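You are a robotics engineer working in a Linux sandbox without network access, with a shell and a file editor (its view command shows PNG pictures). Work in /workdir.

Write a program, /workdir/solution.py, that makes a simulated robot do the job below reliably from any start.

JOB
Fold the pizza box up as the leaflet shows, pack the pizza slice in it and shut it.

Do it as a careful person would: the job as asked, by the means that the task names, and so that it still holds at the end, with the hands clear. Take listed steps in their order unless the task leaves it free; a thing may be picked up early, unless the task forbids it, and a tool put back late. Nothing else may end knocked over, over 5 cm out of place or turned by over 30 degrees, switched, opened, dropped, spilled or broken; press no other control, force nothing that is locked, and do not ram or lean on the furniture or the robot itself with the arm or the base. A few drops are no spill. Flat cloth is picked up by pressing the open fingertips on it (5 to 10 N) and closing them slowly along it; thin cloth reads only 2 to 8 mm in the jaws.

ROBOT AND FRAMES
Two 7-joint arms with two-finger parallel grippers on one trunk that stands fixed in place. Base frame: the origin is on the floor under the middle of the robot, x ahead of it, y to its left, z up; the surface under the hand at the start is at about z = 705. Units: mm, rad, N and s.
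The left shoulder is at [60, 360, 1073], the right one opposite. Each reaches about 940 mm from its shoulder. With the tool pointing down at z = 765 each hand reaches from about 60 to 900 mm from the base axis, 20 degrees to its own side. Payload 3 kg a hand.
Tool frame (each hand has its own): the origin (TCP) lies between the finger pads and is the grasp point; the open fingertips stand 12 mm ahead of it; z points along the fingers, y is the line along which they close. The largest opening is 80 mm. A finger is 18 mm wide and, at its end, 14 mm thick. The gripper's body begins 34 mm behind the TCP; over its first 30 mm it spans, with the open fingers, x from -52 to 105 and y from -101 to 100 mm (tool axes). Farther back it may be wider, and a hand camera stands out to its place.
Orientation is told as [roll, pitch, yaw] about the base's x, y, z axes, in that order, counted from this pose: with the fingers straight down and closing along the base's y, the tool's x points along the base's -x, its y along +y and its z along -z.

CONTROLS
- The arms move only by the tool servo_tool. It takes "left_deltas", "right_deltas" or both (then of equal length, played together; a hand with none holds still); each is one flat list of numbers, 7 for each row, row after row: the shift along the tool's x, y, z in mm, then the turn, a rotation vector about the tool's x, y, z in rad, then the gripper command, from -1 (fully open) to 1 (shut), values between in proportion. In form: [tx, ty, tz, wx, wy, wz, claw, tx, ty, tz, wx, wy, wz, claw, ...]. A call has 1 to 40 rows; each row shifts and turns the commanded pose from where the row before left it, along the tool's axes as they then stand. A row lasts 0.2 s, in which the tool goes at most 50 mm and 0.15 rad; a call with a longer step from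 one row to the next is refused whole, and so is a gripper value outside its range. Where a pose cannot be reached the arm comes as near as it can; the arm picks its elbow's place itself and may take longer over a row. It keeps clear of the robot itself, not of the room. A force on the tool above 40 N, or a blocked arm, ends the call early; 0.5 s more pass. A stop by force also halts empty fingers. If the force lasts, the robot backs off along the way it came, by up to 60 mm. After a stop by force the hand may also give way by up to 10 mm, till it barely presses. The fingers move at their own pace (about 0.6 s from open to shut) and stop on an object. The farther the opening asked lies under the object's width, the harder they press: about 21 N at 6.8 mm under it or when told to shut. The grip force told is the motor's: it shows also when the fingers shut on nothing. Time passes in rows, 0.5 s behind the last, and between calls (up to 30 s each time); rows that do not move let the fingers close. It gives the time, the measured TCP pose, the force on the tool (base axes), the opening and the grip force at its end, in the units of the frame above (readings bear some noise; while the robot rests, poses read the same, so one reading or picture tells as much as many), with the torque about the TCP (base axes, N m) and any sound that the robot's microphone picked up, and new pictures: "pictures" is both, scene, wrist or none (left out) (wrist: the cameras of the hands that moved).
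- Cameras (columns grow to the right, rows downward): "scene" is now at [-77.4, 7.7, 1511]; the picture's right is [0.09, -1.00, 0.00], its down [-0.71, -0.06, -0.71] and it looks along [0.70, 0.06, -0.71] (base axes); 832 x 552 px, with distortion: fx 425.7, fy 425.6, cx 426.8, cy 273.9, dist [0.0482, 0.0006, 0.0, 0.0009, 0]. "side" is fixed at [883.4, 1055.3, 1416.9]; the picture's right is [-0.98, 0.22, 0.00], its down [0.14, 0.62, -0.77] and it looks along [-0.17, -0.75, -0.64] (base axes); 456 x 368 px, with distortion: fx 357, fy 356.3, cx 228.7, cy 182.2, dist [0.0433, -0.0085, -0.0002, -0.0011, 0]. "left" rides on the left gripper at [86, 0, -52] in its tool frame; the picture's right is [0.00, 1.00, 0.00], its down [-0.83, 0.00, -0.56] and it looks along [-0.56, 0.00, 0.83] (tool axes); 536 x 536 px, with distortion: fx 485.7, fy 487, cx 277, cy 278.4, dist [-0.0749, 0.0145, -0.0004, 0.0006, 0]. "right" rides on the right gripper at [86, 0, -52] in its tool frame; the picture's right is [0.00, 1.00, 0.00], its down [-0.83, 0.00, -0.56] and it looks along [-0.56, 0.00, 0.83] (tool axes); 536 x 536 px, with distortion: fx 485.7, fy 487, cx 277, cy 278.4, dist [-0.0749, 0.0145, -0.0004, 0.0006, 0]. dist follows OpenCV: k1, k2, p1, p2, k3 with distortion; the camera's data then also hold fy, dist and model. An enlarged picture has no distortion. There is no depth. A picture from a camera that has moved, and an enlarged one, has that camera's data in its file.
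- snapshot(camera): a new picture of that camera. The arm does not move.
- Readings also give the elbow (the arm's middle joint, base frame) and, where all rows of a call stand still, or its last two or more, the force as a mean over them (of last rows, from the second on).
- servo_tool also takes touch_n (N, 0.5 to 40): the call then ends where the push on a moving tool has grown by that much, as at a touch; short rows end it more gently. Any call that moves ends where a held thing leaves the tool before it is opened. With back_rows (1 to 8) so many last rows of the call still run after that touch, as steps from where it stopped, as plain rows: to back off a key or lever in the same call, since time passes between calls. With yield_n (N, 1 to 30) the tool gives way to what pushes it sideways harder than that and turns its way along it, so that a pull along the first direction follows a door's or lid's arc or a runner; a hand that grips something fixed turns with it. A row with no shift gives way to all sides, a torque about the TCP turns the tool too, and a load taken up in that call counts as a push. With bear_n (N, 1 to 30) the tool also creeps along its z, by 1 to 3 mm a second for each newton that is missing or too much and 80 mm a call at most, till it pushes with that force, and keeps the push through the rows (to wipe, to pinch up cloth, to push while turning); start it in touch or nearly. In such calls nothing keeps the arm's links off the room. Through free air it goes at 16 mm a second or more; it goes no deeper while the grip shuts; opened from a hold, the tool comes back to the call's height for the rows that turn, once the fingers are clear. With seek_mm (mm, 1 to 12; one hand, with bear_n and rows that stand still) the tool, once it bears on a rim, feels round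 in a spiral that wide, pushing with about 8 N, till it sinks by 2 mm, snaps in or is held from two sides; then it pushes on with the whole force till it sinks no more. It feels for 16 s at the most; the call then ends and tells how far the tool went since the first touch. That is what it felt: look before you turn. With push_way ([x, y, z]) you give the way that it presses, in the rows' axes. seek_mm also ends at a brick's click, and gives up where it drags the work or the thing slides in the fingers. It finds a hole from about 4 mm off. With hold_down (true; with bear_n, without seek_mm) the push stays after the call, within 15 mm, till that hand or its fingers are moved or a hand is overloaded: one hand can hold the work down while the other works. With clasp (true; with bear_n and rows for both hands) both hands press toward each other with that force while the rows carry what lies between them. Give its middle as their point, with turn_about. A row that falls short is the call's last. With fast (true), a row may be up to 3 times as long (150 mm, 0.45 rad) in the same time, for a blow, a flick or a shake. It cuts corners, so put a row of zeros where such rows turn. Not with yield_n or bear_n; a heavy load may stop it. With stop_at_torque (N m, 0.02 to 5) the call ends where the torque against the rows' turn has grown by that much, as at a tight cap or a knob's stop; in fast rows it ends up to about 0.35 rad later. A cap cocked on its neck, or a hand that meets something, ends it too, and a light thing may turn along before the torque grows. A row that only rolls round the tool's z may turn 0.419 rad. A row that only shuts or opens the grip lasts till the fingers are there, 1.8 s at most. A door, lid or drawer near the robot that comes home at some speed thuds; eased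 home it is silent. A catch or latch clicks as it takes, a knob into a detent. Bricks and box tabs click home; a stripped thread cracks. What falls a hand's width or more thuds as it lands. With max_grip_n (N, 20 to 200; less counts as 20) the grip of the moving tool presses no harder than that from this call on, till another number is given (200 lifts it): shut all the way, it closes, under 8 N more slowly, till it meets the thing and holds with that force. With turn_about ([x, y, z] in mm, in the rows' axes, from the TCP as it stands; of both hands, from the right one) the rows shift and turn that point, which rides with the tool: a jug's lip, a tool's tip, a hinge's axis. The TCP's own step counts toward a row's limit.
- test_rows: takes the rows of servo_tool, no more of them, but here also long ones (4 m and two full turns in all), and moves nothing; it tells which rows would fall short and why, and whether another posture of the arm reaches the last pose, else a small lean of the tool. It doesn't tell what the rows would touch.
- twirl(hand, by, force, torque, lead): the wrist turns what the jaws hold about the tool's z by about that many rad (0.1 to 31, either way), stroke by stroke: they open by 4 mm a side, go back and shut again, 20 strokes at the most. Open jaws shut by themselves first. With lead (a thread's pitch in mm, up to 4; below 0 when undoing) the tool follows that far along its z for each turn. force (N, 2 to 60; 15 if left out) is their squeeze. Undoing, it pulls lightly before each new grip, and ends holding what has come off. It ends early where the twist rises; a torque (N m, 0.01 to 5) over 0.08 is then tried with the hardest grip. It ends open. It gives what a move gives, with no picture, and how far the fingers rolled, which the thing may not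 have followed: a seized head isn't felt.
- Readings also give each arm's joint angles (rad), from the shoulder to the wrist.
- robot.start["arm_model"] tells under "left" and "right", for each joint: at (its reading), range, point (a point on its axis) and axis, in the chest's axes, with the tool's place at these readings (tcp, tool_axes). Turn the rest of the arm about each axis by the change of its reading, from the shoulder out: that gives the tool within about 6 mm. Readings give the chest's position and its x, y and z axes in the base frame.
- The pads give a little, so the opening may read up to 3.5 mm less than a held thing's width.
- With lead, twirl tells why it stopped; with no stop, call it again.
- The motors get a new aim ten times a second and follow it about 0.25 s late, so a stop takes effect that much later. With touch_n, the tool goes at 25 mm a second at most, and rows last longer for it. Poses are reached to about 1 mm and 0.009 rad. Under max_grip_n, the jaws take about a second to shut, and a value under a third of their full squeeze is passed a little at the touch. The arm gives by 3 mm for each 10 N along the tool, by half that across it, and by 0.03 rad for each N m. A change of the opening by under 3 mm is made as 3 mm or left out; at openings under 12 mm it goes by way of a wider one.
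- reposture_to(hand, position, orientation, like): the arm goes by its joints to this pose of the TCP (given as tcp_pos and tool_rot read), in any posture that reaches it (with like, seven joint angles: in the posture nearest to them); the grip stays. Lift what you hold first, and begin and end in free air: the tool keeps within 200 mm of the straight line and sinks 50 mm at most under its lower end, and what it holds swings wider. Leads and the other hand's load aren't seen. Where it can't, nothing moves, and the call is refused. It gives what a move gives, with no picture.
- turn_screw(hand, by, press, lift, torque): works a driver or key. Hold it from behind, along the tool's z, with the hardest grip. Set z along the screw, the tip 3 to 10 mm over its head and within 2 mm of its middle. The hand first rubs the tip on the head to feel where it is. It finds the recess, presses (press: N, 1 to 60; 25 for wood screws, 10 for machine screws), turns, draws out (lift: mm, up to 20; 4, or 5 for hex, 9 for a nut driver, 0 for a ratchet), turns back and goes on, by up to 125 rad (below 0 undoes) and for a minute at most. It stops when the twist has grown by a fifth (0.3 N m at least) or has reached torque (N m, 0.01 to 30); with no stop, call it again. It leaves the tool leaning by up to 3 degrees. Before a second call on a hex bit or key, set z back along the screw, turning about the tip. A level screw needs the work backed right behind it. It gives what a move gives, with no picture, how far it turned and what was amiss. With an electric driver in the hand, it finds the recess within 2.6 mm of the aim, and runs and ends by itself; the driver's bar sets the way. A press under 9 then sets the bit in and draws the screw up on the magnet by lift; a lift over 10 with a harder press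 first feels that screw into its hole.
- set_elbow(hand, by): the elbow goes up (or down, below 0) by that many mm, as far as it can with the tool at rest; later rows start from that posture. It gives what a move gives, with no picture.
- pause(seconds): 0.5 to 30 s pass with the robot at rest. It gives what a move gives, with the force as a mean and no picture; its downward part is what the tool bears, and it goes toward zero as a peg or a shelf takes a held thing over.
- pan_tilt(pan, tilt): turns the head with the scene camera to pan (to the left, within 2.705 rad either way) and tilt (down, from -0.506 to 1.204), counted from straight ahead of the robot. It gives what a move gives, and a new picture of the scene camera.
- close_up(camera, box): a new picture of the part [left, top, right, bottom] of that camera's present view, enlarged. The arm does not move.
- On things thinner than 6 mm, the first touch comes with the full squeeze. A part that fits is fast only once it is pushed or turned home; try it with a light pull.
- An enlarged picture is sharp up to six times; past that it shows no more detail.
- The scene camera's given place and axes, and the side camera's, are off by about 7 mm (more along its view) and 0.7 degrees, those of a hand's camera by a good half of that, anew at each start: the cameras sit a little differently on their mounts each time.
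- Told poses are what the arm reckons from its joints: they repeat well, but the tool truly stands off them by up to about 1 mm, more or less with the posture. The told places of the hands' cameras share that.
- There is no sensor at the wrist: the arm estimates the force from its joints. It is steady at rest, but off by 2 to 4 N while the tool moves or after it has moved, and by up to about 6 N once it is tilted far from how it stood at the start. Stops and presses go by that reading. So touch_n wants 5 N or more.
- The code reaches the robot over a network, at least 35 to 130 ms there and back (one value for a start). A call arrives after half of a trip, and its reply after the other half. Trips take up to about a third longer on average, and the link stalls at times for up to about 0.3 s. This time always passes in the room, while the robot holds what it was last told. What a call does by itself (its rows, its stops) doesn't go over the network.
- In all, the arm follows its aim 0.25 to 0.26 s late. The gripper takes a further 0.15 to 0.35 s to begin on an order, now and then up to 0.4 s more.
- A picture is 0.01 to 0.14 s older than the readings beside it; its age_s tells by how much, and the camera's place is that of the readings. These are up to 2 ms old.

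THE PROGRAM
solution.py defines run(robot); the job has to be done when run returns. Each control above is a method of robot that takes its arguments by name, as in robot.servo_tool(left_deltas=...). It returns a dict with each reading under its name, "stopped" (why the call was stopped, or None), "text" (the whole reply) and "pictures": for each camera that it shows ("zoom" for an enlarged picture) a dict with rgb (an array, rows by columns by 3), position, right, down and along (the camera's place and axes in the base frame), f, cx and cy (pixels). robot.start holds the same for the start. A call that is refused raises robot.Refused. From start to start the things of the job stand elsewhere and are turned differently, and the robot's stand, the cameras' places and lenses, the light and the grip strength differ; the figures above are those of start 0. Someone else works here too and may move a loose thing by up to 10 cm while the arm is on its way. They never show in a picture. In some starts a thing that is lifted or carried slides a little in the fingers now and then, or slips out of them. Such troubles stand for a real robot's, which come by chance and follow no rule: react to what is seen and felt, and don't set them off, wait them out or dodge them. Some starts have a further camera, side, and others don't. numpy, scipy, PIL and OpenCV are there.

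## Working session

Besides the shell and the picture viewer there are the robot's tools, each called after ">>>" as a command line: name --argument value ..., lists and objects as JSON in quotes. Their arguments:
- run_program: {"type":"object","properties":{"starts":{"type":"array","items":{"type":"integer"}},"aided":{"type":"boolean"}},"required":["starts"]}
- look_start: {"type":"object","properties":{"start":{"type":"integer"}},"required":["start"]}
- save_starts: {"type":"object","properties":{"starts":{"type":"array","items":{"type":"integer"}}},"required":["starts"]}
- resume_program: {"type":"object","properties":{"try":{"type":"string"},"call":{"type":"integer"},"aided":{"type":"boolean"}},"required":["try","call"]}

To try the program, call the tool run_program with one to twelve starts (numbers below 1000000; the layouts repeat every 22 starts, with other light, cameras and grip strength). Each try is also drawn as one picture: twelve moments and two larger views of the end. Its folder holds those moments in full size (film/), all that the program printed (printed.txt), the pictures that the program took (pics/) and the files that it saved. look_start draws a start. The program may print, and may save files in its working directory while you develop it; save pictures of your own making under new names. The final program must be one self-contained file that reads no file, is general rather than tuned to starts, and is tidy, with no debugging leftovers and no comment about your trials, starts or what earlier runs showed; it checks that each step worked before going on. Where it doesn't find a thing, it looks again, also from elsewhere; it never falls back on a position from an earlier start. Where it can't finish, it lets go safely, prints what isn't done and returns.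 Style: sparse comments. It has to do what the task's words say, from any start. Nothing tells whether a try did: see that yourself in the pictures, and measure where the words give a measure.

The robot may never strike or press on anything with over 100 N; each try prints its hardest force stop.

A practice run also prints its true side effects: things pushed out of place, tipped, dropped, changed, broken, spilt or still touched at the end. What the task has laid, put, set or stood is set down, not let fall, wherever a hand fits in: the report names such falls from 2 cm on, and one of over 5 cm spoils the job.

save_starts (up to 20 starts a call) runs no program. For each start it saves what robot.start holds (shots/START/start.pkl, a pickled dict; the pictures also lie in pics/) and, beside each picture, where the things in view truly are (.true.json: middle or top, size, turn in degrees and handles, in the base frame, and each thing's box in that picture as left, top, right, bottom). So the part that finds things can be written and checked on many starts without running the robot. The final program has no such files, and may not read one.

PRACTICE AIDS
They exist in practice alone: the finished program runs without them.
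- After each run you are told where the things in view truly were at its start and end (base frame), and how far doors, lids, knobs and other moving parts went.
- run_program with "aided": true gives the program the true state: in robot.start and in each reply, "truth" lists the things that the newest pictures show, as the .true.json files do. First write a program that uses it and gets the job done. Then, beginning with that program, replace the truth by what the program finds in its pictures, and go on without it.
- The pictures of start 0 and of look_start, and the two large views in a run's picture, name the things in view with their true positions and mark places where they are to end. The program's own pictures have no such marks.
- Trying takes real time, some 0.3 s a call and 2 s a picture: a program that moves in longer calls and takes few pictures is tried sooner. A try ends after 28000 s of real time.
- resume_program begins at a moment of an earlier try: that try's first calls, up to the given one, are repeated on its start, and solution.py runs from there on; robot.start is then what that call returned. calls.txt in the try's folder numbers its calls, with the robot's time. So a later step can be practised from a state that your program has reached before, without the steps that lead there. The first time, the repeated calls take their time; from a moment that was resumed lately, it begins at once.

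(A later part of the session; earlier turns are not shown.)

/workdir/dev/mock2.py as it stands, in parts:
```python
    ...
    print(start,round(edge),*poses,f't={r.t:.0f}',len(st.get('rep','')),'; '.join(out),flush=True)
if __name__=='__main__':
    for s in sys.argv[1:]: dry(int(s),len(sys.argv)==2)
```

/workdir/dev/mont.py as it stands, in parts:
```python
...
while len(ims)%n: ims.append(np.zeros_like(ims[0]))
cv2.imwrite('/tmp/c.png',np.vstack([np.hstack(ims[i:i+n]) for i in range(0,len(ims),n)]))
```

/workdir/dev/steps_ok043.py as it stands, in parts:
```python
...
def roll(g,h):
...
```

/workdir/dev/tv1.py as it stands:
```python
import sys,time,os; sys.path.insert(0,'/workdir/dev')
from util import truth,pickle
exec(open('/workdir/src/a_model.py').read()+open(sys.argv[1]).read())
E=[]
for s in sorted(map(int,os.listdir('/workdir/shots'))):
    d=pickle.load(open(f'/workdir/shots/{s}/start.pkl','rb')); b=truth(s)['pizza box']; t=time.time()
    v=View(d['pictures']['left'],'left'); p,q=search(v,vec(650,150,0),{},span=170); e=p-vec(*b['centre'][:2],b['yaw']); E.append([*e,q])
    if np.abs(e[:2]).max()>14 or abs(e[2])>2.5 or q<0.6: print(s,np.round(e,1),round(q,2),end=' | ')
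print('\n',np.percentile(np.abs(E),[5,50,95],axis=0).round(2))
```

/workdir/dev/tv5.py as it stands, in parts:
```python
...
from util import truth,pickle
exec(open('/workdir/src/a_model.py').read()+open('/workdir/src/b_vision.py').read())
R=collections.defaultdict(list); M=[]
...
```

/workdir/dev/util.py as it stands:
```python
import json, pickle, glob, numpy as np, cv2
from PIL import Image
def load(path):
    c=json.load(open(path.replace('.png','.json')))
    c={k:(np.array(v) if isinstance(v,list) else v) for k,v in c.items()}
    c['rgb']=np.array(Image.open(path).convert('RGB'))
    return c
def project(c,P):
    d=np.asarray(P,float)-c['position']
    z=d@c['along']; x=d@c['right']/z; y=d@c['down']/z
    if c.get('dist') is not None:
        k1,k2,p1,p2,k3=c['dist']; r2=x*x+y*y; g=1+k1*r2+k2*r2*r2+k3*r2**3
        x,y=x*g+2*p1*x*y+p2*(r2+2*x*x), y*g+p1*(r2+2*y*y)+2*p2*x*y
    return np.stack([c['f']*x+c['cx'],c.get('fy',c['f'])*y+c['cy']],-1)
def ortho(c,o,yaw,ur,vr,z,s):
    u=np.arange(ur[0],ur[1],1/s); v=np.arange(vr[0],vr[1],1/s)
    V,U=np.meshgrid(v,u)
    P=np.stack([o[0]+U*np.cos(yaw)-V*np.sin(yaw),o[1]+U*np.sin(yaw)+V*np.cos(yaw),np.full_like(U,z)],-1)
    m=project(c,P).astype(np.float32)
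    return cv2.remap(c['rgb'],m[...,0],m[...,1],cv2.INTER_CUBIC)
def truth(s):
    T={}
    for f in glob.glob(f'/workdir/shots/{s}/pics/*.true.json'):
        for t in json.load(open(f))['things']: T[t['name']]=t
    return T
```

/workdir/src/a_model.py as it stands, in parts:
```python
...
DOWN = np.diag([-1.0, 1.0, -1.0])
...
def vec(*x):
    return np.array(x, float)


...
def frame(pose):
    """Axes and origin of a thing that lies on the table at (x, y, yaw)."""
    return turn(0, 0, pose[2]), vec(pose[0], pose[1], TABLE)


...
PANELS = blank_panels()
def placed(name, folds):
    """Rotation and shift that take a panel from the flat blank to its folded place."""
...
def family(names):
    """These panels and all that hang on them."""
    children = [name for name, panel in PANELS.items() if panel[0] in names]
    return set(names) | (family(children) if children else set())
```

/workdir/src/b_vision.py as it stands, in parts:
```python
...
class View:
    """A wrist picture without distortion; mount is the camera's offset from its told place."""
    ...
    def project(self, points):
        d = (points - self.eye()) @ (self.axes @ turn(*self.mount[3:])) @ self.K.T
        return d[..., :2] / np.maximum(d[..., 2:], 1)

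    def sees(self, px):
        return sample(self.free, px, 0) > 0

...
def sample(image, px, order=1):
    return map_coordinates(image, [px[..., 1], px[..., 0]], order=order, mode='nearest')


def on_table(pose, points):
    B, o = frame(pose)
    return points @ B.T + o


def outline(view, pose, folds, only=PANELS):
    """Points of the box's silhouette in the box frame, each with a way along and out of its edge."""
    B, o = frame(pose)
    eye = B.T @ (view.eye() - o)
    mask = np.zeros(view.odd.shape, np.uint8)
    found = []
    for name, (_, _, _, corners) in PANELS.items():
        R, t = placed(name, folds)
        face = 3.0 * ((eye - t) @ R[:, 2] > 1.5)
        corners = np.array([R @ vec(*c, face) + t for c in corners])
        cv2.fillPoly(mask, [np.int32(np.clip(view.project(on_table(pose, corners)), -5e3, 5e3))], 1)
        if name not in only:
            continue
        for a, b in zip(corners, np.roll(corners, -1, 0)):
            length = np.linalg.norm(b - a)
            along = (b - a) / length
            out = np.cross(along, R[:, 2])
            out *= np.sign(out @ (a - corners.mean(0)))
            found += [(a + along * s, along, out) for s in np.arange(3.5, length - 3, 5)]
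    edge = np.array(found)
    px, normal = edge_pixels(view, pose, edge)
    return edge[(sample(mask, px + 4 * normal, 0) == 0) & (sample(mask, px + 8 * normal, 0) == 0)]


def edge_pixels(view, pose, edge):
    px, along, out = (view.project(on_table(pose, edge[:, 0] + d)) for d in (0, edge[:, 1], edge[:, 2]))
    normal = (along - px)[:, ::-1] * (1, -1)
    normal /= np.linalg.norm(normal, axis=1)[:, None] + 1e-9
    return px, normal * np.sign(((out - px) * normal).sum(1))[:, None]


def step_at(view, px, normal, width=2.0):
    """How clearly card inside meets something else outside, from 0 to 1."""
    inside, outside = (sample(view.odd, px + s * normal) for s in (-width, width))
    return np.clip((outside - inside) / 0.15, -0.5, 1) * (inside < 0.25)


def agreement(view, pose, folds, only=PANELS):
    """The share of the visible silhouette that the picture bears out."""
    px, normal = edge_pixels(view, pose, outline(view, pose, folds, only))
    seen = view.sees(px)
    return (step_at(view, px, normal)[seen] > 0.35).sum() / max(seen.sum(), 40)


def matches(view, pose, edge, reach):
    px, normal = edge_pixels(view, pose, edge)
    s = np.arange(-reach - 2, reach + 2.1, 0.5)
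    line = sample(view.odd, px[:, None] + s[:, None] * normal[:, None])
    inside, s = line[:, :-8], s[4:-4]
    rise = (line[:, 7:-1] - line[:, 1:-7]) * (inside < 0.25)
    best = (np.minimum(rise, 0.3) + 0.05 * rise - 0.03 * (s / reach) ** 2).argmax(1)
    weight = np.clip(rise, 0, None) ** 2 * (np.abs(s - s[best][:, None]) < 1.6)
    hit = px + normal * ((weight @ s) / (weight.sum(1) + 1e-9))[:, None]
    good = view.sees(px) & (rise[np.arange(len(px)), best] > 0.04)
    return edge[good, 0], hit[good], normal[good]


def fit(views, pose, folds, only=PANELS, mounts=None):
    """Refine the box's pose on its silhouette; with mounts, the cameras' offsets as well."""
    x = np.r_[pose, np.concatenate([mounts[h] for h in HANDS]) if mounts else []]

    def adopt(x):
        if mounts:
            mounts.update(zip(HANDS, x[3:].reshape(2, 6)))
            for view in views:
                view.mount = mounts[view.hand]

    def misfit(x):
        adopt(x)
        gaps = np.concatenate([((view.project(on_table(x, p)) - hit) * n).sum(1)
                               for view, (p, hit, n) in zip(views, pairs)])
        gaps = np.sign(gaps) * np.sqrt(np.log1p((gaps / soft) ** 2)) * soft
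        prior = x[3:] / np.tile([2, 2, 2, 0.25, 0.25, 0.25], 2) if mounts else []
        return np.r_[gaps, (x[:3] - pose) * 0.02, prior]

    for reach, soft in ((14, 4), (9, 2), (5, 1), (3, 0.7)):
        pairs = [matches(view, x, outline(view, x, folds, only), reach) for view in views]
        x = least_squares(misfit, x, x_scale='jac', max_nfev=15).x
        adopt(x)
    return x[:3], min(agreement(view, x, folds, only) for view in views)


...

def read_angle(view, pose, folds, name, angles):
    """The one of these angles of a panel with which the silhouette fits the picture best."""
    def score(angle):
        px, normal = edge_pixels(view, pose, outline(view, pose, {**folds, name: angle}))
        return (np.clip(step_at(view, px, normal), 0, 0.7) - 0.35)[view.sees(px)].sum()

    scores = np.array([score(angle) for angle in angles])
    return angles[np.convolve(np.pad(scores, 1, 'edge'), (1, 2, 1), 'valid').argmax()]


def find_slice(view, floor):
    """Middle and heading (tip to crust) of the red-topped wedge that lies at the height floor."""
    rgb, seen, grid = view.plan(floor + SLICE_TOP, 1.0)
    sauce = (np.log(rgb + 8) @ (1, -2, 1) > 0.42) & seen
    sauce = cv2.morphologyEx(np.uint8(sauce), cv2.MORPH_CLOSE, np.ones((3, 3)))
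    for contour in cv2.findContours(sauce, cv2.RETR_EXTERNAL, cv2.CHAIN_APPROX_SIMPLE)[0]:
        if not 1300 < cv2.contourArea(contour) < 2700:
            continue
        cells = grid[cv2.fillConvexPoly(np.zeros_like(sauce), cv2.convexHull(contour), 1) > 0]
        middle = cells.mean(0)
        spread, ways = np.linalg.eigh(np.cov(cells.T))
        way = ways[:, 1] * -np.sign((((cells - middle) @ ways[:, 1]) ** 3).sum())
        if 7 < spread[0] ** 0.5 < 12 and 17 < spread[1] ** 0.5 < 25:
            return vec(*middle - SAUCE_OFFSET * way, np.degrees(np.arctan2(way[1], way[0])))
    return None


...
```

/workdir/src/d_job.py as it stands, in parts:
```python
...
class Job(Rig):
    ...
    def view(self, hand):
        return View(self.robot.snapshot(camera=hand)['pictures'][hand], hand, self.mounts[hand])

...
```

```bash
cd /workdir; cat > dev/ov.py <<'E'
# overlay: python3 dev/ov.py NCOL pkl... (true pose & angles, calibrated mount)
import sys,pickle,glob,os
exec(open('/workdir/src/a_model.py').read()+open('/workdir/src/b_vision.py').read())
def get(p):
    d=pickle.load(open(p,'rb'))
    if len(d['a'])<14:
        a={}; import re
        for l in open(os.path.dirname(os.path.abspath(p))+'/trace.txt'):
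            m=re.match(r'(\d+) ',l)
            if m:
                if int(m[1])>d['n']: break
                a.update({k:float(v) for k,v in re.findall(r'(\w+)=(-?\d+)',l)})
        d['a']={**{k:0 for k in PANELS},**a,**d['a']}
    if d['p'] is None: d['p']=d['pose']
    return d
def overlay(d,pose=None,folds=None,mount=None):
    v=View(d['pic'],d['hand'],d['mount'] if mount is None else mount); pose=d['p'] if pose is None else pose
    folds={**d['folds'],**d['a']} if folds is None else folds
    px,n=edge_pixels(v,pose,outline(v,pose,folds)); sc=step_at(v,px,n); im=np.uint8(v.rgb[...,::-1]).copy()
    for p,s,ok in zip(px,sc,v.sees(px)):
        if ok: cv2.circle(im,tuple(np.int32(p)),2,(0,160,0) if s>0.35 else (255,0,0),-1)
    cv2.putText(im,f"{d['n']} {agreement(v,pose,folds):.2f}",(200,530),0,0.7,(0,0,0),2)
    return im
if __name__=='__main__':
    n=int(sys.argv[1]); ims=[overlay(get(p)) for p in sys.argv[2:]]
    while len(ims)%n: ims.append(0*ims[0])
    im=np.vstack([np.hstack(ims[i:i+n]) for i in range(0,len(ims),n)]); f=min(1,1600/im.shape[1])
    cv2.imwrite('/tmp/c.png',cv2.resize(im,None,fx=f,fy=f,interpolation=cv2.INTER_AREA))
E
cd runs; ls 048_start64/*.pkl | tr '\n' ' ' | sed 's/048_start64.//g'; python3 ../dev/ov.py 4 048_start64/v143.pkl 048_start64/v163.pkl 048_start47/v148.pkl 048_start44/v144.pkl 048_start64/v190.pkl 048_start64/v243.pkl $(ls 048_start64/*.pkl | sed -n '27p;31p')
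```

```text
v001.pkl v003.pkl v007.pkl v022.pkl v026.pkl v028.pkl v032.pkl v034.pkl v036.pkl v038.pkl v056.pkl v065.pkl v082.pkl v091.pkl v143.pkl v153.pkl v163.pkl v190.pkl v197.pkl v221.pkl v228.pkl v243.pkl v251.pkl v263.pkl v270.pkl v285.pkl v292.pkl v309.pkl v316.pkl v324.pkl v335.pkl v342.pkl v353.pkl v360.pkl v373.pkl 
```

View /tmp/c.png

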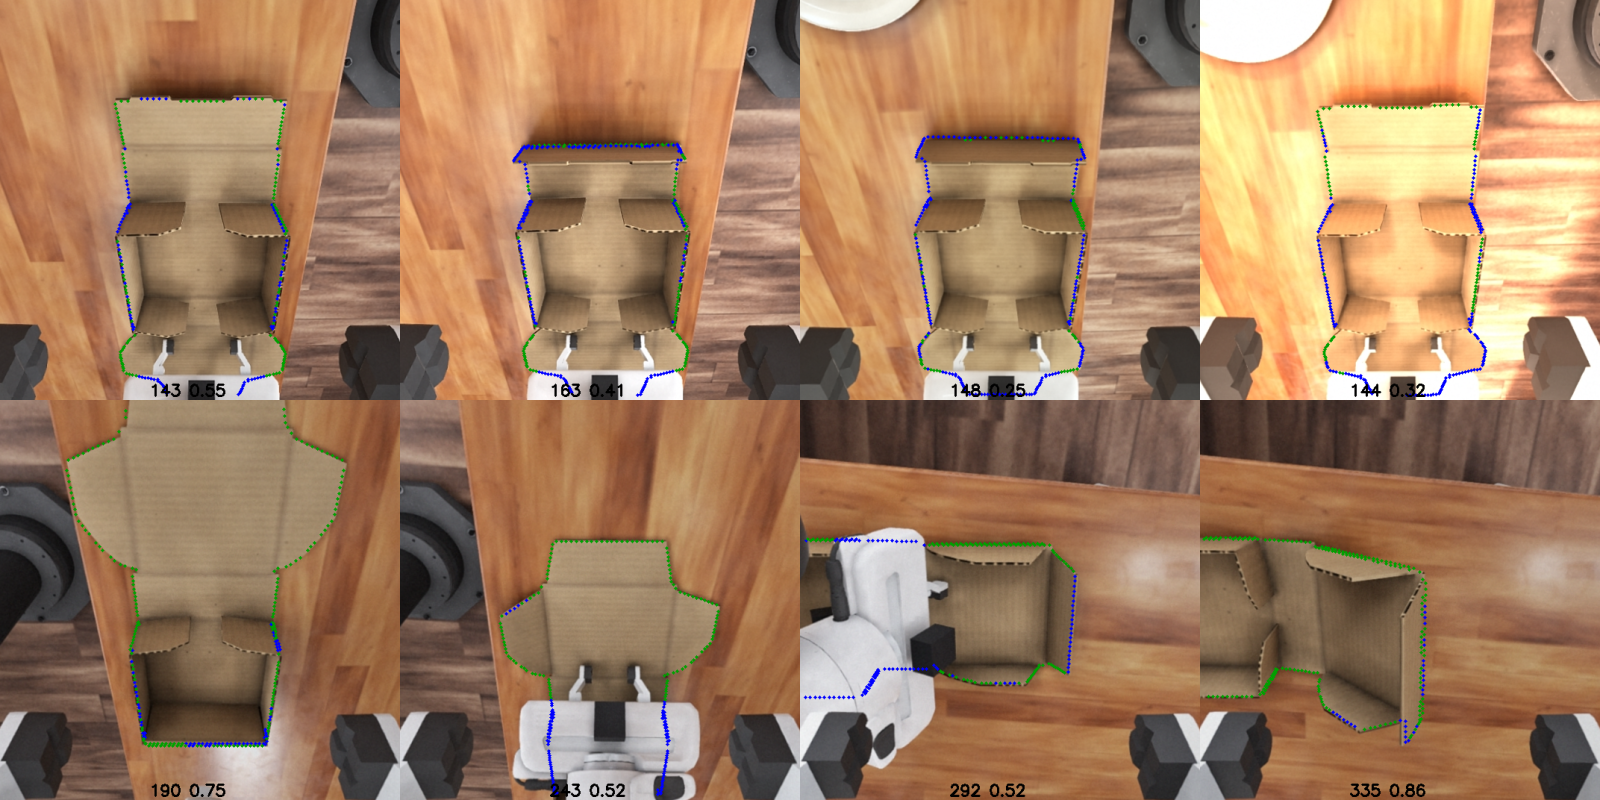

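```bash
cd /workdir; awk '/STEP 2/{f=1} /STEP 3/{f=0} f' runs/048_start56/trace.txt | grep "pry<" | cut -d' ' -f1,6-12 | cut -c1-110 | head -32 | paste - - ; echo; awk '/STEP 11/{f=1} /STEP 12/{f=0} f' runs/048_start64/trace.txt | grep "pry<" | cut -d' ' -f1,7-9,12-14 | cut -c1-110| paste - -; awk '/STEP 14/{f=1} f' runs/048_start64/trace.txt | grep -v "repo\|snap" | cut -d' ' -f1,4- | cut -c1-170 | head -22
```

```text
36 tip -154.5,-36.6,1.7 F 0.4,-0.3,2.8 g 0.0 @525.9,243.9,-7.5	37 tip -151.2,-36.7,3.7 F -0.7,0.9,0.3 g 0.0 @525.9,243.9,-7.5
38 tip -149.4,-36.5,2.9 F -2.2,0.9,-0.7 g 0.0 @525.9,243.9,-7.5	39 tip -148.6,-36.4,3.4 F -5.8,2.2,-0.3 g 0.0 @526.4,243.9,-7.5
40 tip -147.6,-35.8,3.0 F -7.1,2.9,-0.5 g 0.0 @527.2,243.9,-7.7	41 tip -146.6,-35.6,2.6 F -8.1,3.0,-0.6 g 0.0 @527.6,243.7,-8.0
42 tip -145.8,-35.2,2.6 F -9.7,3.3,0.6 g 0.0 @528.0,243.7,-7.8	43 tip -140.3,-36.7,3.7 F 0.6,0.6,4.0 g 0.0 @528.6,243.7,-8.0
44 tip -140.2,-36.7,3.9 F -2.8,-0.5,4.8 g 0.0 @528.6,243.7,-8.0	45 tip -139.2,-36.6,4.2 F -3.0,0.3,4.6 g 0.0 @528.6,243.7,-8.0
46 tip -138.1,-36.5,4.5 F -4.2,-0.2,5.7 g 0.0 @528.6,243.7,-8.0	47 tip -135.8,-36.5,4.2 F -4.2,1.2,3.7 g 0.0 @528.6,243.7,-8.0
48 tip -134.3,-36.3,4.2 F -4.1,0.1,4.4 g 0.0 @528.6,243.7,-8.0	49 tip -133.4,-36.5,4.1 F -3.7,0.6,3.5 g 0.0 @528.6,243.7,-8.0
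50 tip -132.4,-36.4,3.7 F -5.0,1.2,6.0 g 0.0 @528.6,243.7,-8.0	51 tip -131.0,-36.8,3.8 F -4.6,1.4,6.2 g 0.0 @528.6,243.7,-8.0
52 tip -97.2,-36.0,53.9 F -1.0,0.9,0.7 g 0.0 @528.6,243.7,-8.0	53 tip -164.1,-36.4,34.1 F -1.0,1.7,0.0 g 0.0 @528.6,243.7,-8.0
67 tip -156.4,-34.7,1.7 F -4.8,2.5,9.7 g 0.0 @527.9,244.0,-7.9	68 tip -153.0,-35.1,2.1 F -0.9,-0.1,0.5 g 0.0 @527.9,244.0,-7.9
69 tip -150.0,-34.7,1.7 F -0.9,0.5,0.7 g 0.0 @527.9,244.0,-7.9	70 tip -148.5,-34.6,1.9 F -1.6,-1.1,-0.1 g 0.0 @527.9,244.0,-7.9
71 tip -148.0,-34.6,2.0 F -4.3,0.4,0.6 g 0.0 @528.0,244.1,-8.1	72 tip -147.7,-34.5,2.0 F -5.3,0.3,0.6 g 0.0 @528.2,244.1,-8.2
73 tip -146.9,-34.1,2.0 F -6.7,1.4,1.9 g 0.0 @528.4,244.1,-8.2	74 tip -145.6,-33.4,2.1 F -7.0,1.8,1.5 g 0.0 @530.0,244.1,-8.3
75 tip -145.0,-33.2,1.9 F -8.8,3.4,2.6 g 0.0 @530.2,244.1,-8.5	76 tip -144.0,-33.1,1.9 F -9.8,3.8,2.7 g 0.0 @531.1,244.1,-8.5
77 tip -142.7,-32.6,1.9 F -11.2,6.7,3.4 g 0.0 @532.0,243.8,-8.6	78 tip -107.9,-32.6,54.8 F -7.8,6.7,9.1 g 0.0 near=65
79 tip -165.1,-34.9,32.6 F -0.5,0.3,-0.3 g 0.0 near=30	

202 -142.4,233.1,2.7 F -2.1,3.5,7.1 @585.8,76.0,4.6 	203 -139.9,233.2,4.0 F -2.1,1.8,-1.6 @585.8,76.0,4.6 
204 -137.0,232.8,3.6 F -3.1,1.3,-0.9 @585.8,76.0,4.6 	205 -135.6,233.0,3.8 F -4.9,1.3,-0.3 @585.8,76.0,4.6 
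206 -134.7,233.2,3.7 F -6.2,1.5,1.7 @585.8,76.0,4.6 	207 -134.2,233.6,3.9 F -6.7,2.5,-2.2 @586.1,76.0,4.5 
208 -132.7,234.0,3.7 F -9.7,1.9,-1.7 @586.4,76.2,4.3 	209 -131.2,234.2,3.5 F -9.8,3.2,-0.7 @586.6,76.2,4.3 
210 -130.2,234.1,3.5 F -9.1,3.6,-2.3 @586.9,76.2,4.2 	211 -129.2,234.2,3.4 F -9.8,3.5,-2.2 @587.4,76.0,4.1 
212 -127.8,234.2,3.3 F -10.9,5.3,0.6 @587.7,75.9,4.0 	213 -123.1,234.1,4.7 F -1.5,4.5,5.5 @587.7,75.9,4.0 
214 -122.2,234.0,4.4 F -5.3,3.1,5.6 @587.7,75.9,4.0 	215 -121.9,233.7,4.6 F -4.8,2.8,6.7 @587.7,75.9,4.0 
216 -120.2,232.9,4.7 F -5.8,1.3,6.5 @587.7,75.9,4.0 	217 -118.4,232.7,4.7 F -6.5,1.9,6.4 @587.7,75.9,4.0 
218 -89.6,233.3,46.5 F -0.7,2.8,-2.5 @587.7,75.9,4.0 	219 -151.8,233.5,33.5 F 1.5,-0.4,-1.3 @587.7,75.9,4.0 
233 -142.0,232.8,2.5 F -0.8,2.4,9.0 @586.3,75.6,4.3 	234 -138.8,233.8,2.8 F -0.5,-0.6,-1.3 @586.3,75.6,4.3 
235 -136.1,233.8,3.4 F -2.7,1.4,-3.3 @586.3,75.6,4.3 	236 -135.0,234.2,3.1 F -4.4,1.4,0.5 @586.6,75.7,4.2 
237 -133.5,234.8,3.1 F -7.3,3.4,-0.2 @587.0,76.0,4.0 	238 -133.1,234.9,3.3 F -9.2,3.9,0.0 @587.2,76.0,3.9 
239 -132.0,235.0,3.2 F -9.8,4.2,0.7 @587.2,76.0,3.9 	240 -103.4,234.8,47.9 F -8.0,3.0,7.5 near_wing=63 @587.8,76.0,3.8 
241 -151.0,234.5,33.2 F 2.8,0.7,-1.0 near_wing=29 @587.8,76.0,3.8 	
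STEP
293 swing<raise_back l tip -0.4,379.2,268.7 F -1.5,0.2,-0.8 g 79.7 @589.1,76.0,4.7 
296 swing<press r tip -0.6,153.2,124.8 F -0.7,-1.4,0.2 g 43.7 @588.2,75.2,4.9 
297 swing<press r tip 86.1,-66.1,166.0 F 0.3,-1.2,1.5 g 79.7 @588.2,75.2,4.9 
299 press<hold r tip 85.7,-65.4,66.9 F -0.4,-0.3,1.1 g 79.7 @588.2,75.2,4.9 
300 bear<bear_down r tip 86.2,-65.2,65.1 F -3.4,-1.5,17.1 g 79.9 @588.2,75.2,4.9 
301 swing<pinch l tip -71.7,211.8,97.4 F 0.2,0.5,-0.1 g 31.7 @588.2,75.2,4.9 
302 pinch<hoist_lid l tip -71.3,211.3,25.9 F 1.1,1.3,-1.3 g 2.9 near_wing=92 @588.4,75.2,4.9 
303 pinch<hoist_lid l tip -70.9,211.4,25.9 F 0.4,0.6,-1.7 g 2.9 @588.7,75.2,4.8 
304 hoist_lid<raise_back l tip -75.1,118.6,129.6 F -1.4,3.3,0.6 g 3.1 near_wing=85 lid=28 near_back=85 back=35 far_back=85 @589.4,74.8,5.9 
305 pause<hoist_lid @589.8,75.4,5.7 
306 hoist_lid<raise_back l tip -71.7,186.8,80.0 F 2.6,-4.3,-1.0 g 2.9 near_wing=88 lid=13 near_back=82 back=13 far_back=81 @590.2,77.0,5.1 
307 let_go<hoist_lid l tip -72.6,187.9,128.9 F 0.4,-0.6,-3.0 g 30.0 lid=10 @590.2,77.0,5.1 
308 swing<look l tip -79.3,219.6,290.1 F -0.1,0.7,-2.6 g 79.9 @590.2,77.0,5.1 
 back=16/13 (0.2,0.4,-0.1 q1.00)
310 swing<raise_back l tip 85.9,321.2,229.9 F -0.5,-0.4,-2.7 g 79.9 @590.2,76.8,5.0 
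311 raise_back<g l tip 86.3,158.7,166.2 F 0.2,1.9,-2.6 g 79.9 lid=49 far_back=83 back=27 @590.0,76.6,5.2 
312 raise_back<g l tip 85.0,76.9,182.6 F 0.5,4.2,-2.9 g 79.9 lid=53 far_back=87 back=52 near_back=87 @590.0,76.6,5.2 
313 pause<raise_back @590.2,76.6,5.0 
314 raise_back<g l tip 86.3,277.0,101.5 F -0.9,-0.8,-1.5 g 79.9 lid=27 far_back=82 back=23 near_back=82 @590.2,76.6,5.0 
315 swing<look l tip -79.2,219.6,290.1 F 0.6,0.4,-3.1 g 79.9 @590.2,76.6,5.0 
 back=36/23 (-0.1,0.5,-0.1 q0.97)
```

```bash
cd /workdir; python3 - <<'E'
p='src/b_vision.py'; s=open(p).read()
s=s.replace('''    def sees(self, px):
''','''    def hide(self, points):
        cv2.fillConvexPoly(self.free, cv2.convexHull(self.polygon(points)), 0)

    def polygon(self, points):
        return np.int32(np.clip(self.project(points), -5e3, 5e3).round())

    def sees(self, px):
''')
a=s.index('def outline('); b=s.index('def edge_pixels')
s=s[:a]+'''def outline(view, pose, folds, only=PANELS):
    """Points of the box's silhouette in the box frame, each with a way along and out of its edge."""
    B, o = frame(pose)
    eye = B.T @ (view.eye() - o)
    card, dim = np.zeros((2, *view.odd.shape), np.uint8)
    found = []
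    for name, (_, _, _, corners) in PANELS.items():
        R, t = placed(name, folds)
        inside = (eye - t) @ R[:, 2] > 1.5
        corners = np.array([R @ vec(*c, 3.0 * inside) + t for c in corners])
        cv2.fillPoly(card, [view.polygon(on_table(pose, corners))], 1)
        if not inside and R[2, 2] > -0.5:  # lit by the table, outer faces take on its colour
            cv2.fillPoly(dim, [view.polygon(on_table(pose, corners))], 1)
        if name not in only:
            continue
        for a, b in zip(corners, np.roll(corners, -1, 0)):
            length = np.linalg.norm(b - a)
            along = (b - a) / length
            out = np.cross(along, R[:, 2])
            out *= np.sign(out @ (a - corners.mean(0)))
            back = THICK * R[:, 2] * (-1 if inside else 1) * (out[2] > 0.5 and (eye - a) @ out > 0)
            found += [(a + back + along * s, along, out) for s in np.arange(3.5, length - 3, 5)]
    edge = np.array(found)
    px, normal = edge_pixels(view, pose, edge)
    beyond = sum(sample(card, px + s * normal, 0) for s in (4, 8))
    return edge[(beyond == 0) & (sample(dim, px - 3 * normal, 0) * DIM == 0)]


'''+s[b:]
s=s.replace("def fit(views, pose, folds, only=PANELS, mounts=None):","def fit(views, pose, folds, only=PANELS, mounts=None, near=False):")
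s=s.replace("((14, 4), (9, 2), (5, 1), (3, 0.7)):","((14, 4), (9, 2), (5, 1), (3, 0.7))[2 * near:]:")
open(p,'w').write(s)
E
cat > dev/rep.py <<'E'
# offline replay of Job.see on saved views: python3 dev/rep.py "EXPR" RUNGLOB
import sys,pickle,glob,os,re,ast
sys.argv,A=[''],sys.argv; exec(open('/workdir/dev/ov.py').read().split("if __name__")[0]); exec(open('/workdir/src/c_rig.py').read())
THICK=3; DIM=1
exec(A[1])
def readings(run):
    out=[];cur={}
    for blk in open(run+'/log.txt').read().split('\n\n'):
        for l in blk.split('\n'):
            m=re.match(r'((?:left|right)_(?:tcp_pos|tool_rot)): (.*)',l)
            if m: cur[m[1]]=ast.literal_eval(m[2])
        out.append(dict(cur))
    return out
BODY=np.array([(x,y,z) for x in(-40,40) for y in(-105,105) for z in(-30,-260)])
def load(p,L):
    d=get(p); v=View(d['pic'],d['hand'],d['mount']); o='left' if d['hand']=='right' else 'right'; r=L[d['n']-1]
    if o+'_tcp_pos' in r: v.hide(BODY@(Rotation.from_euler('xyz',r[o+'_tool_rot']).as_matrix()@DOWN).T+r[o+'_tcp_pos'])
    return d,v
def off(a,p): return np.r_[frame(p)[0].T[:2,:2]@(a-p)[:2],a[2]-p[2]]
if len(A)>2:
  import collections; R=collections.defaultdict(list)
  for run in sorted(glob.glob('/workdir/runs/'+A[2])):
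    L=readings(run)
    for p in sorted(glob.glob(run+'/v*.pkl')):
        d,v=load(p,L)
        if d['by']!='look' or not d['mount'].any() or d['look'] is None: continue
        rng=d['look'][1]; folds=d['folds']
        pose,q=fit([v],d['pose'],folds,d['sure'],near=True)
        if q<0.75: pose,q=max((pose,q),fit([v],d['pose'],folds,d['sure']),key=lambda f:f[1])
        e=[read_angle(v,pose,folds,n,np.arange(lo,hi,2.))-d['a'][n]-(d['a']['inner'] if n=='top' else 0) for n,(lo,hi) in rng.items()]
        key=(d['look'][0][:2],)+tuple((n,d['a'][n]>50) for n in rng)
        R[key].append([*off(pose,d['p']),q,e[0] if e else 0])
  for k,r in R.items():
    r=np.array(r); print(k,len(r),'med',np.median(r,0).round(1),'max',np.abs(r[:,:3]).max(0).round(1),'qmin',r[:,3].min().round(2),'ang',r[:,4].min().round(),r[:,4].max().round())
E
(python3 dev/rep.py "THICK=3" "048*" > /tmp/o1 & python3 dev/rep.py "THICK=0" "048*" > /tmp/o2; wait; cat /tmp/o1; echo; cat /tmp/o2) | sed 's/np.True_/T/;s/np.False_/F/'
```

```text
(no output)
```

```bash
cd /workdir; python3 -c "
import pickle,glob
print([(pickle.load(open(p,'rb'))['by']) for p in sorted(glob.glob('runs/048_start64/v*.pkl'))][:14])"; sed -i "s/if d\['by'\]!='look' or/if d['by']!='see' or/" dev/rep.py; (python3 dev/rep.py "THICK=3" "048*" > /tmp/o1 & python3 dev/rep.py "THICK=0" "048*" > /tmp/o2; wait; cat /tmp/o1; echo; cat /tmp/o2) | sed 's/np.True_/T/;s/np.False_/F/'
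```

```text
['survey', 'survey', 'see', 'see', 'calibrate', 'calibrate', 'calibrate', 'calibrate', 'calibrate', 'calibrate', 'see', 'see', 'see', 'see']
(('left', 90), ('near', False)) 8 med [-0.4  0.9  0.2  0.9  0.3] max [1.8 1.4 0.5] qmin 0.84 ang -1.0 4.0
(('left', 90), ('near', True)) 6 med [-0.4  1.2 -0.1  0.9  1.1] max [1.1 1.9 0.3] qmin 0.89 ang 0.0 28.0
(('left', 90), ('far', False)) 6 med [ 0.2  0.5 -0.3  0.9  0.7] max [0.7 1.6 0.6] qmin 0.81 ang -1.0 1.0
(('left', 90), ('far', True)) 6 med [-0.4  1.2 -0.   0.9  1.2] max [1.9 1.8 0.3] qmin 0.86 ang 1.0 32.0
(('right', -60), ('top', False)) 75 med [-1.5  0.1  0.   0.5 18.4] max [5.7 7.2 1.7] qmin 0.21 ang -12.0 34.0
(('right', -60), ('top', True)) 1 med [-0.9 -2.4 -0.4  0.8  3.8] max [0.9 2.4 0.4] qmin 0.84 ang 4.0 4.0
(('left', 90),) 1 med [-0.4  0.1 -0.4  0.8  0. ] max [0.4 0.1 0.4] qmin 0.78 ang 0.0 0.0
(('left', 240),) 1 med [-1.2  1.7 -0.3  0.8  0. ] max [1.2 1.7 0.3] qmin 0.82 ang 0.0 0.0
(('left', 240), ('near_wing', False)) 3 med [-0.9  1.5 -0.4  1.  -0.1] max [1.1 1.7 0.5] qmin 0.77 ang -3.0 -0.0
(('left', 240), ('near_wing', True)) 1 med [-1.2  1.7 -0.4  0.9 18.4] max [1.2 1.7 0.4] qmin 0.93 ang 18.0 18.0
(('left', 240), ('far_wing', False)) 1 med [-1.1  1.5 -0.2  1.   0.7] max [1.1 1.5 0.2] qmin 0.97 ang 1.0 1.0
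(('left', 240), ('far_wing', True)) 1 med [-0.5  2.2 -0.2  0.9 12.6] max [0.5 2.2 0.2] qmin 0.88 ang 13.0 13.0
(('left', 220), ('flap', False)) 1 med [-2.6 -0.1 -0.5  0.2  2.5] max [2.6 0.1 0.5] qmin 0.15 ang 2.0 2.0
(('left', 220), ('flap', True)) 1 med [2.4 0.9 0.6 0.1 1.8] max [2.4 0.9 0.6] qmin 0.12 ang 2.0 2.0
(('left', 220), ('back', False)) 8 med [-1.9  2.1 -0.5  0.4 11.6] max [3.  3.5 1.3] qmin 0.32 ang 3.0 56.0

(('left', 90), ('near', False)) 8 med [-0.4  0.9  0.2  0.9  0.3] max [1.8 1.4 0.5] qmin 0.84 ang -1.0 2.0
(('left', 90), ('near', True)) 6 med [-0.4  1.2 -0.1  0.9 -1.9] max [1.1 1.9 0.3] qmin 0.89 ang -4.0 28.0
(('left', 90), ('far', False)) 6 med [ 0.2  0.5 -0.3  0.9  0.7] max [0.7 1.6 0.6] qmin 0.81 ang -1.0 1.0
(('left', 90), ('far', True)) 6 med [-0.4  1.2 -0.   0.9 -2.6] max [1.9 1.8 0.3] qmin 0.86 ang -3.0 32.0
(('right', -60), ('top', False)) 75 med [-1.5  0.1  0.   0.5 14.5] max [5.7 7.2 1.7] qmin 0.21 ang -12.0 34.0
(('right', -60), ('top', True)) 1 med [-0.9 -2.4 -0.4  0.8  3.8] max [0.9 2.4 0.4] qmin 0.84 ang 4.0 4.0
(('left', 90),) 1 med [-0.3  0.1 -0.3  0.9  0. ] max [0.3 0.1 0.3] qmin 0.88 ang 0.0 0.0
(('left', 240),) 1 med [-1.1  1.7 -0.3  0.9  0. ] max [1.1 1.7 0.3] qmin 0.91 ang 0.0 0.0
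(('left', 240), ('near_wing', False)) 3 med [-0.9  1.5 -0.4  1.  -0.1] max [0.9 1.7 0.4] qmin 0.87 ang -3.0 -0.0
(('left', 240), ('near_wing', True)) 1 med [-1.2  1.7 -0.4  0.9 -3.6] max [1.2 1.7 0.4] qmin 0.93 ang -4.0 -4.0
(('left', 240), ('far_wing', False)) 1 med [-1.1  1.5 -0.2  1.   0.7] max [1.1 1.5 0.2] qmin 0.97 ang 1.0 1.0
(('left', 240), ('far_wing', True)) 1 med [-0.5  2.2 -0.2  0.9 -3.4] max [0.5 2.2 0.2] qmin 0.88 ang -3.0 -3.0
(('left', 220), ('flap', False)) 1 med [-2.6 -0.1 -0.5  0.2  0.5] max [2.6 0.1 0.5] qmin 0.15 ang 0.0 0.0
(('left', 220), ('flap', True)) 1 med [ 2.4  0.9  0.6  0.1 -2.2] max [2.4 0.9 0.6] qmin 0.12 ang -2.0 -2.0
(('left', 220), ('back', False)) 8 med [ 2.2 -1.6  1.6  0.4 12.4] max [2.9 2.5 2.3] qmin 0.35 ang 3.0 57.0
```

```bash
cd /workdir; cat > dev/ov2.py <<'E'
import sys; B=sys.argv; sys.argv=['',B[1]]; exec(open('/workdir/dev/rep.py').read())
ims=[]
for p in B[3:]:
    d,v=load(p,readings(os.path.dirname(p))); folds={**d['folds'],**d['a']}; pose=d['p']
    px,n=edge_pixels(v,pose,outline(v,pose,folds)); sc=step_at(v,px,n); im=np.uint8(v.rgb[...,::-1]*(0.6+0.4*v.free[...,None])).copy()
    for q,s,ok in zip(px,sc,v.sees(px)):
        if ok: cv2.circle(im,tuple(np.int32(q)),2,(0,160,0) if s>0.35 else (255,0,0),-1)
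    cv2.putText(im,f"{d['n']} {agreement(v,pose,folds):.2f}",(200,530),0,0.7,(0,0,0),2); ims.append(im)
    if 'ODD' in B[1]: ims.append(cv2.cvtColor(np.uint8(np.clip(v.odd/0.3,0,1)*255),cv2.COLOR_GRAY2BGR))
n=int(B[2])
while len(ims)%n: ims.append(0*ims[0])
im=np.vstack([np.hstack(ims[i:i+n]) for i in range(0,len(ims),n)]); f=min(1,1600/im.shape[1])
cv2.imwrite('/tmp/c.png',cv2.resize(im,None,fx=f,fy=f,interpolation=cv2.INTER_AREA))
E
python3 dev/ov2.py "THICK=3;ODD=1" 4 runs/048_start64/v{292,316}.pkl runs/048_start47/v148.pkl $(ls runs/048_start44/v*.pkl | sed -n 12p)
```

```text
(no output)
```

View /tmp/c.png

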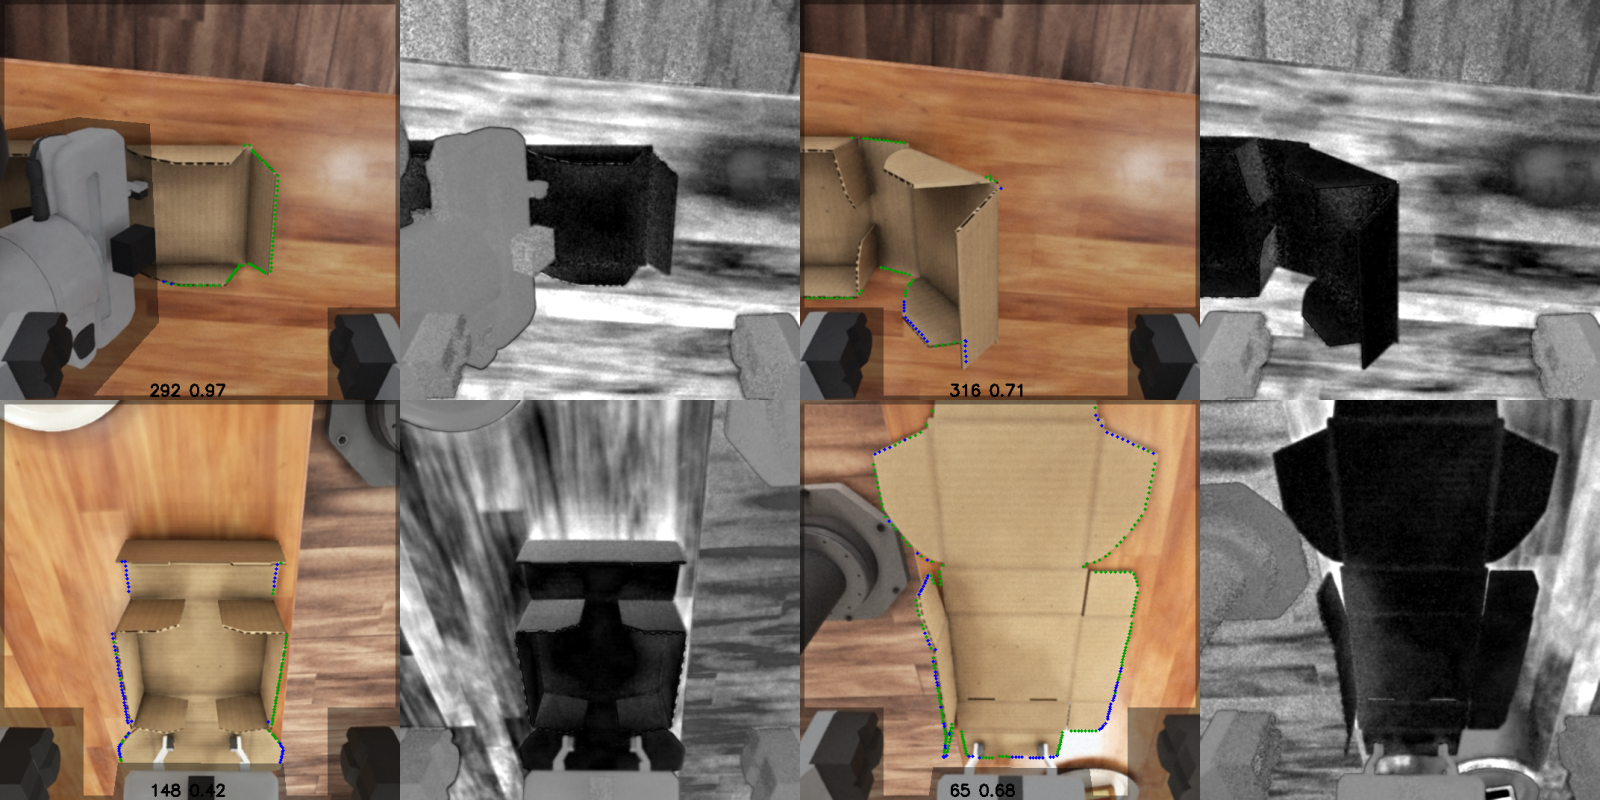

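```bash
cd /workdir; python3 - <<'E'
p='src/b_vision.py'; s=open(p).read()
a=s.index('def outline('); b=s.index('def edge_pixels')
s=s[:a]+'''def faces(view, pose, folds):
    """name: (corners of the face that is turned to the camera, the way through the card from it)"""
    B, o = frame(pose)
    found = {}
    for name, (_, _, _, corners) in PANELS.items():
        R, t = placed(name, folds)
        inner = (B.T @ (view.eye() - o) - t) @ R[:, 2] > 1.5
        found[name] = vec(*[(*c, 3 * inner) for c in corners]) @ R.T + t, R[:, 2] * (1 - 2 * inner)
    return found


def silhouette(view, pose, panels, depths=(0,)):
    mask = np.zeros(view.odd.shape, np.uint8)
    for corners, through in panels.values():
        for depth in depths:
            cv2.fillPoly(mask, [view.polygon(on_table(pose, corners + depth * through))], 1)
    return mask


def outline(view, pose, folds, only=PANELS):
    """Points of the box's silhouette in the box frame, each with a way along and out of its edge."""
    panels, found = faces(view, pose, folds), []
    for corners, through in (panels[name] for name in only):
        for a, b in zip(corners, np.roll(corners, -1, 0)):
            length = np.linalg.norm(b - a)
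            along = (b - a) / length
            out = np.cross(along, through)
            out *= np.sign(out @ (a - corners.mean(0)))
            cut = THICK * through * (out[2] > 0.8)  # the cut edge of a standing panel shows too
            found += [(a + cut + along * s, along, out) for s in np.arange(3.5, length - 3, 5)]
    edge, mask = np.array(found), silhouette(view, pose, panels)
    px, normal = edge_pixels(view, pose, edge)
    return edge[sample(mask, px + 4 * normal, 0) + sample(mask, px + 8 * normal, 0) == 0]


'''+s[b:]
a=s.index('def read_angle('); b=s.index('def find_slice')
s=s[:a]+'''def read_angle(view, pose, folds, name, angles):
    """The one of these angles of a panel with which the silhouette takes in most card and least else."""
    card = np.clip(LEVEL - view.odd, -CL, CL) * view.free
    masks = (silhouette(view, pose, faces(view, pose, {**folds, name: angle}), DEPTHS) for angle in angles)
    return angles[np.argmax([(card * mask).sum() for mask in masks])]


'''+s[b:]
open(p,'w').write(s)
p='dev/rep.py'; s=open(p).read()
s=s.replace("THICK=3; DIM=1","THICK=2; LEVEL=0.11; CL=0.06; DEPTHS=(0,2)")
s=s.replace("rng=d['look'][1]; folds=d['folds']","rng=d['look'][1]; folds=d['folds']; d['sure']=set(PANELS)-family(rng)")
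s=s.replace("key=(d['look'][0][:2],)+tuple((n,d['a'][n]>50) for n in rng)","key=str(d['look'][0][1])+''.join(n[-4:].replace('near','side').replace('far','side')+'+'*int(d['a'][n]+(d['a']['inner'] if n=='top' else 0)>50) for n in rng)")
open(p,'w').write(s)
E
(python3 dev/rep.py "pass" "048*" > /tmp/o1 & python3 dev/rep.py "THICK=0;LEVEL=0.08;CL=0.05" "048*" > /tmp/o2; wait; cat /tmp/o1; echo; cat /tmp/o2)
```

```text
90side 14 med [-0.4  0.8  0.1  0.9  3.1] max [1.8 1.6 0.5] qmin 0.58 ang 0.0 6.0
90side+ 12 med [-0.2  1.3 -0.   0.9  0.6] max [1.4 1.9 0.4] qmin 0.58 ang -1.0 24.0
-60top 12 med [-0.5  0.9 -0.1  0.6 -0.4] max [2.6 5.1 1.3] qmin 0.28 ang -6.0 2.0
-60top+ 64 med [-0.9 -2.1  0.2  0.4 15.6] max [ 3.3 16.7  0.8] qmin 0.24 ang -21.0 38.0
90 1 med [-0.4  0.1 -0.4  0.8  0. ] max [0.4 0.1 0.4] qmin 0.84 ang 0.0 0.0
240 1 med [-1.   1.7 -0.3  0.8  0. ] max [1.  1.7 0.3] qmin 0.79 ang 0.0 0.0
240wing 4 med [-0.9  1.5 -0.3  0.9  0.6] max [0.9 1.7 0.4] qmin 0.73 ang -0.0 5.0
240wing+ 2 med [-0.7  2.  -0.3  0.9  0.5] max [1.2 2.2 0.4] qmin 0.8 ang 0.0 1.0
220flap 1 med [-1.9 -0.1 -0.3  0.9  2.5] max [1.9 0.1 0.3] qmin 0.88 ang 2.0 2.0
220flap+ 1 med [-1.9 -0.3 -0.3  0.9 -0.2] max [1.9 0.3 0.3] qmin 0.88 ang -0.0 -0.0
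220back 8 med [ 0.  -0.1  1.   1.  11.3] max [1.3 1.9 1.6] qmin 0.98 ang 3.0 15.0

90side 14 med [-0.3  0.7  0.   0.9  4.5] max [1.8 1.6 0.7] qmin 0.61 ang 0.0 9.0
90side+ 12 med [-0.4  1.3 -0.1  0.9  1.4] max [1.9 1.9 0.4] qmin 0.61 ang -1.0 25.0
-60top 12 med [-1.1  1.1 -0.3  0.5 -0.7] max [3.2 3.4 0.8] qmin 0.23 ang -4.0 2.0
-60top+ 64 med [-1.8 -1.9  0.2  0.4  7.6] max [ 4.5 16.7  1.1] qmin 0.23 ang -21.0 42.0
90 1 med [-0.3  0.1 -0.3  0.8  0. ] max [0.3 0.1 0.3] qmin 0.85 ang 0.0 0.0
240 1 med [-1.1  1.7 -0.3  0.8  0. ] max [1.1 1.7 0.3] qmin 0.8 ang 0.0 0.0
240wing 4 med [-0.9  1.5 -0.3  1.   1.6] max [0.9 1.7 0.4] qmin 0.75 ang -0.0 5.0
240wing+ 2 med [-0.7  2.  -0.3  0.9  0.5] max [1.2 2.2 0.4] qmin 0.93 ang 0.0 1.0
220flap 1 med [-1.9 -0.1 -0.3  1.   2.5] max [1.9 0.1 0.3] qmin 1.0 ang 2.0 2.0
220flap+ 1 med [-2.1 -0.2 -0.4  1.  -0.2] max [2.1 0.2 0.4] qmin 1.0 ang -0.0 -0.0
220back 8 med [ 0.1  0.5  0.1  1.  11.3] max [0.5 1.9 0.6] qmin 0.98 ang 5.0 15.0
```

```bash
cd /workdir; python3 - <<'E'
p='src/b_vision.py'; s=open(p).read()
a=s.index('def step_at('); b=s.index('def matches')
s=s[:a]+'''def borne_out(view, px, normal):
    """Whether there is card inside these points of an edge and something else outside."""
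    inside, outside = (sample(view.odd, px + s * normal) for s in (-4, 4))
    return (inside < 0.16) & (outside > inside + 0.05)


def agreement(view, pose, folds, only=PANELS):
    """The share of the visible silhouette that the picture bears out."""
    px, normal = edge_pixels(view, pose, outline(view, pose, folds, only))
    seen = view.sees(px)
    return borne_out(view, px, normal)[seen].sum() / max(seen.sum(), 40)


'''+s[b:]
open(p,'w').write(s)
p='dev/rep.py'; s=open(p).read()
s=s.replace("        R[key].append(","        if 'V' in globals() and (q<0.6 or (e and abs(e[0])>8)) and not key.endswith(('top+','back')): print(p[14:],round(q,2),np.round(e),end=' | ')\n        R[key].append(")
open(p,'w').write(s)
E
sed -i 's/step_at(/borne_out(/' dev/ov.py dev/ov2.py; sed -i "s/'V' in globals()/'VERB' in globals()/" dev/rep.py
(python3 dev/rep.py "VERB=1" "048*" > /tmp/o1 & python3 dev/tv1.py <(echo THICK=2; cat src/b_vision.py) > /tmp/o2; wait; cat /tmp/o1; echo; cat /tmp/o2)
```

```text
048_start44/v144.pkl 0.22 [-2.] | 048_start44/v146.pkl 0.17 [-6.] | 048_start44/v148.pkl 0.21 [-0.] | 048_start44/v155.pkl 0.32 [-2.] | 048_start50/v060.pkl 0.98 [24.] | 048_start50/v138.pkl 0.59 [0.] | 90side 14 med [-0.2  0.8  0.   1.   3.1] max [1.8 1.4 0.5] qmin 0.69 ang 0.0 7.0
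90side+ 12 med [-0.2  1.3 -0.   0.9  0.6] max [1.4 1.9 0.4] qmin 0.66 ang -1.0 24.0
-60top 12 med [-0.5  0.9 -0.1  0.7 -0.4] max [2.6 5.1 1.3] qmin 0.17 ang -6.0 2.0
-60top+ 64 med [-1.  -1.6  0.1  0.5 16.4] max [3.3 7.8 0.6] qmin 0.16 ang -19.0 38.0
90 1 med [-0.4  0.1 -0.4  1.   0. ] max [0.4 0.1 0.4] qmin 0.95 ang 0.0 0.0
240 1 med [-1.   1.7 -0.3  0.9  0. ] max [1.  1.7 0.3] qmin 0.92 ang 0.0 0.0
240wing 4 med [-0.9  1.5 -0.3  1.   0.6] max [0.9 1.7 0.4] qmin 0.85 ang -0.0 5.0
240wing+ 2 med [-0.7  2.  -0.3  0.9  0.5] max [1.2 2.2 0.4] qmin 0.93 ang 0.0 1.0
220flap 1 med [-1.9 -0.1 -0.3  1.   2.5] max [1.9 0.1 0.3] qmin 1.0 ang 2.0 2.0
220flap+ 1 med [-1.9 -0.3 -0.3  1.  -0.2] max [1.9 0.3 0.3] qmin 1.0 ang -0.0 -0.0
220back 8 med [ 0.  -0.1  1.   1.  11.3] max [1.3 1.9 1.6] qmin 1.0 ang 3.0 15.0


 [[0.39 0.27 0.03 0.84]
 [2.53 2.13 0.3  1.  ]
 [7.4  5.21 0.91 1.  ]]
```

```bash
cd /workdir; python3 dev/ov2.py "ODD=1" 4 runs/048_start44/v144.pkl runs/048_start50/v060.pkl runs/048_start50/v138.pkl runs/048_start44/v038.pkl
```

```text
Traceback (most recent call last):
  File "/workdir/dev/ov2.py", line 4, in <module>
    d,v=load(p,readings(os.path.dirname(p))); folds={**d['folds'],**d['a']}; pose=d['p']
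        ~~~~^^^^^^^^^^^^^^^^^^^^^^^^^^^^^^^^
  File "<string>", line 16, in load
  File "<string>", line 5, in get
FileNotFoundError: [Errno 2] No such file or directory: 'runs/048_start44/v038.pkl'
```

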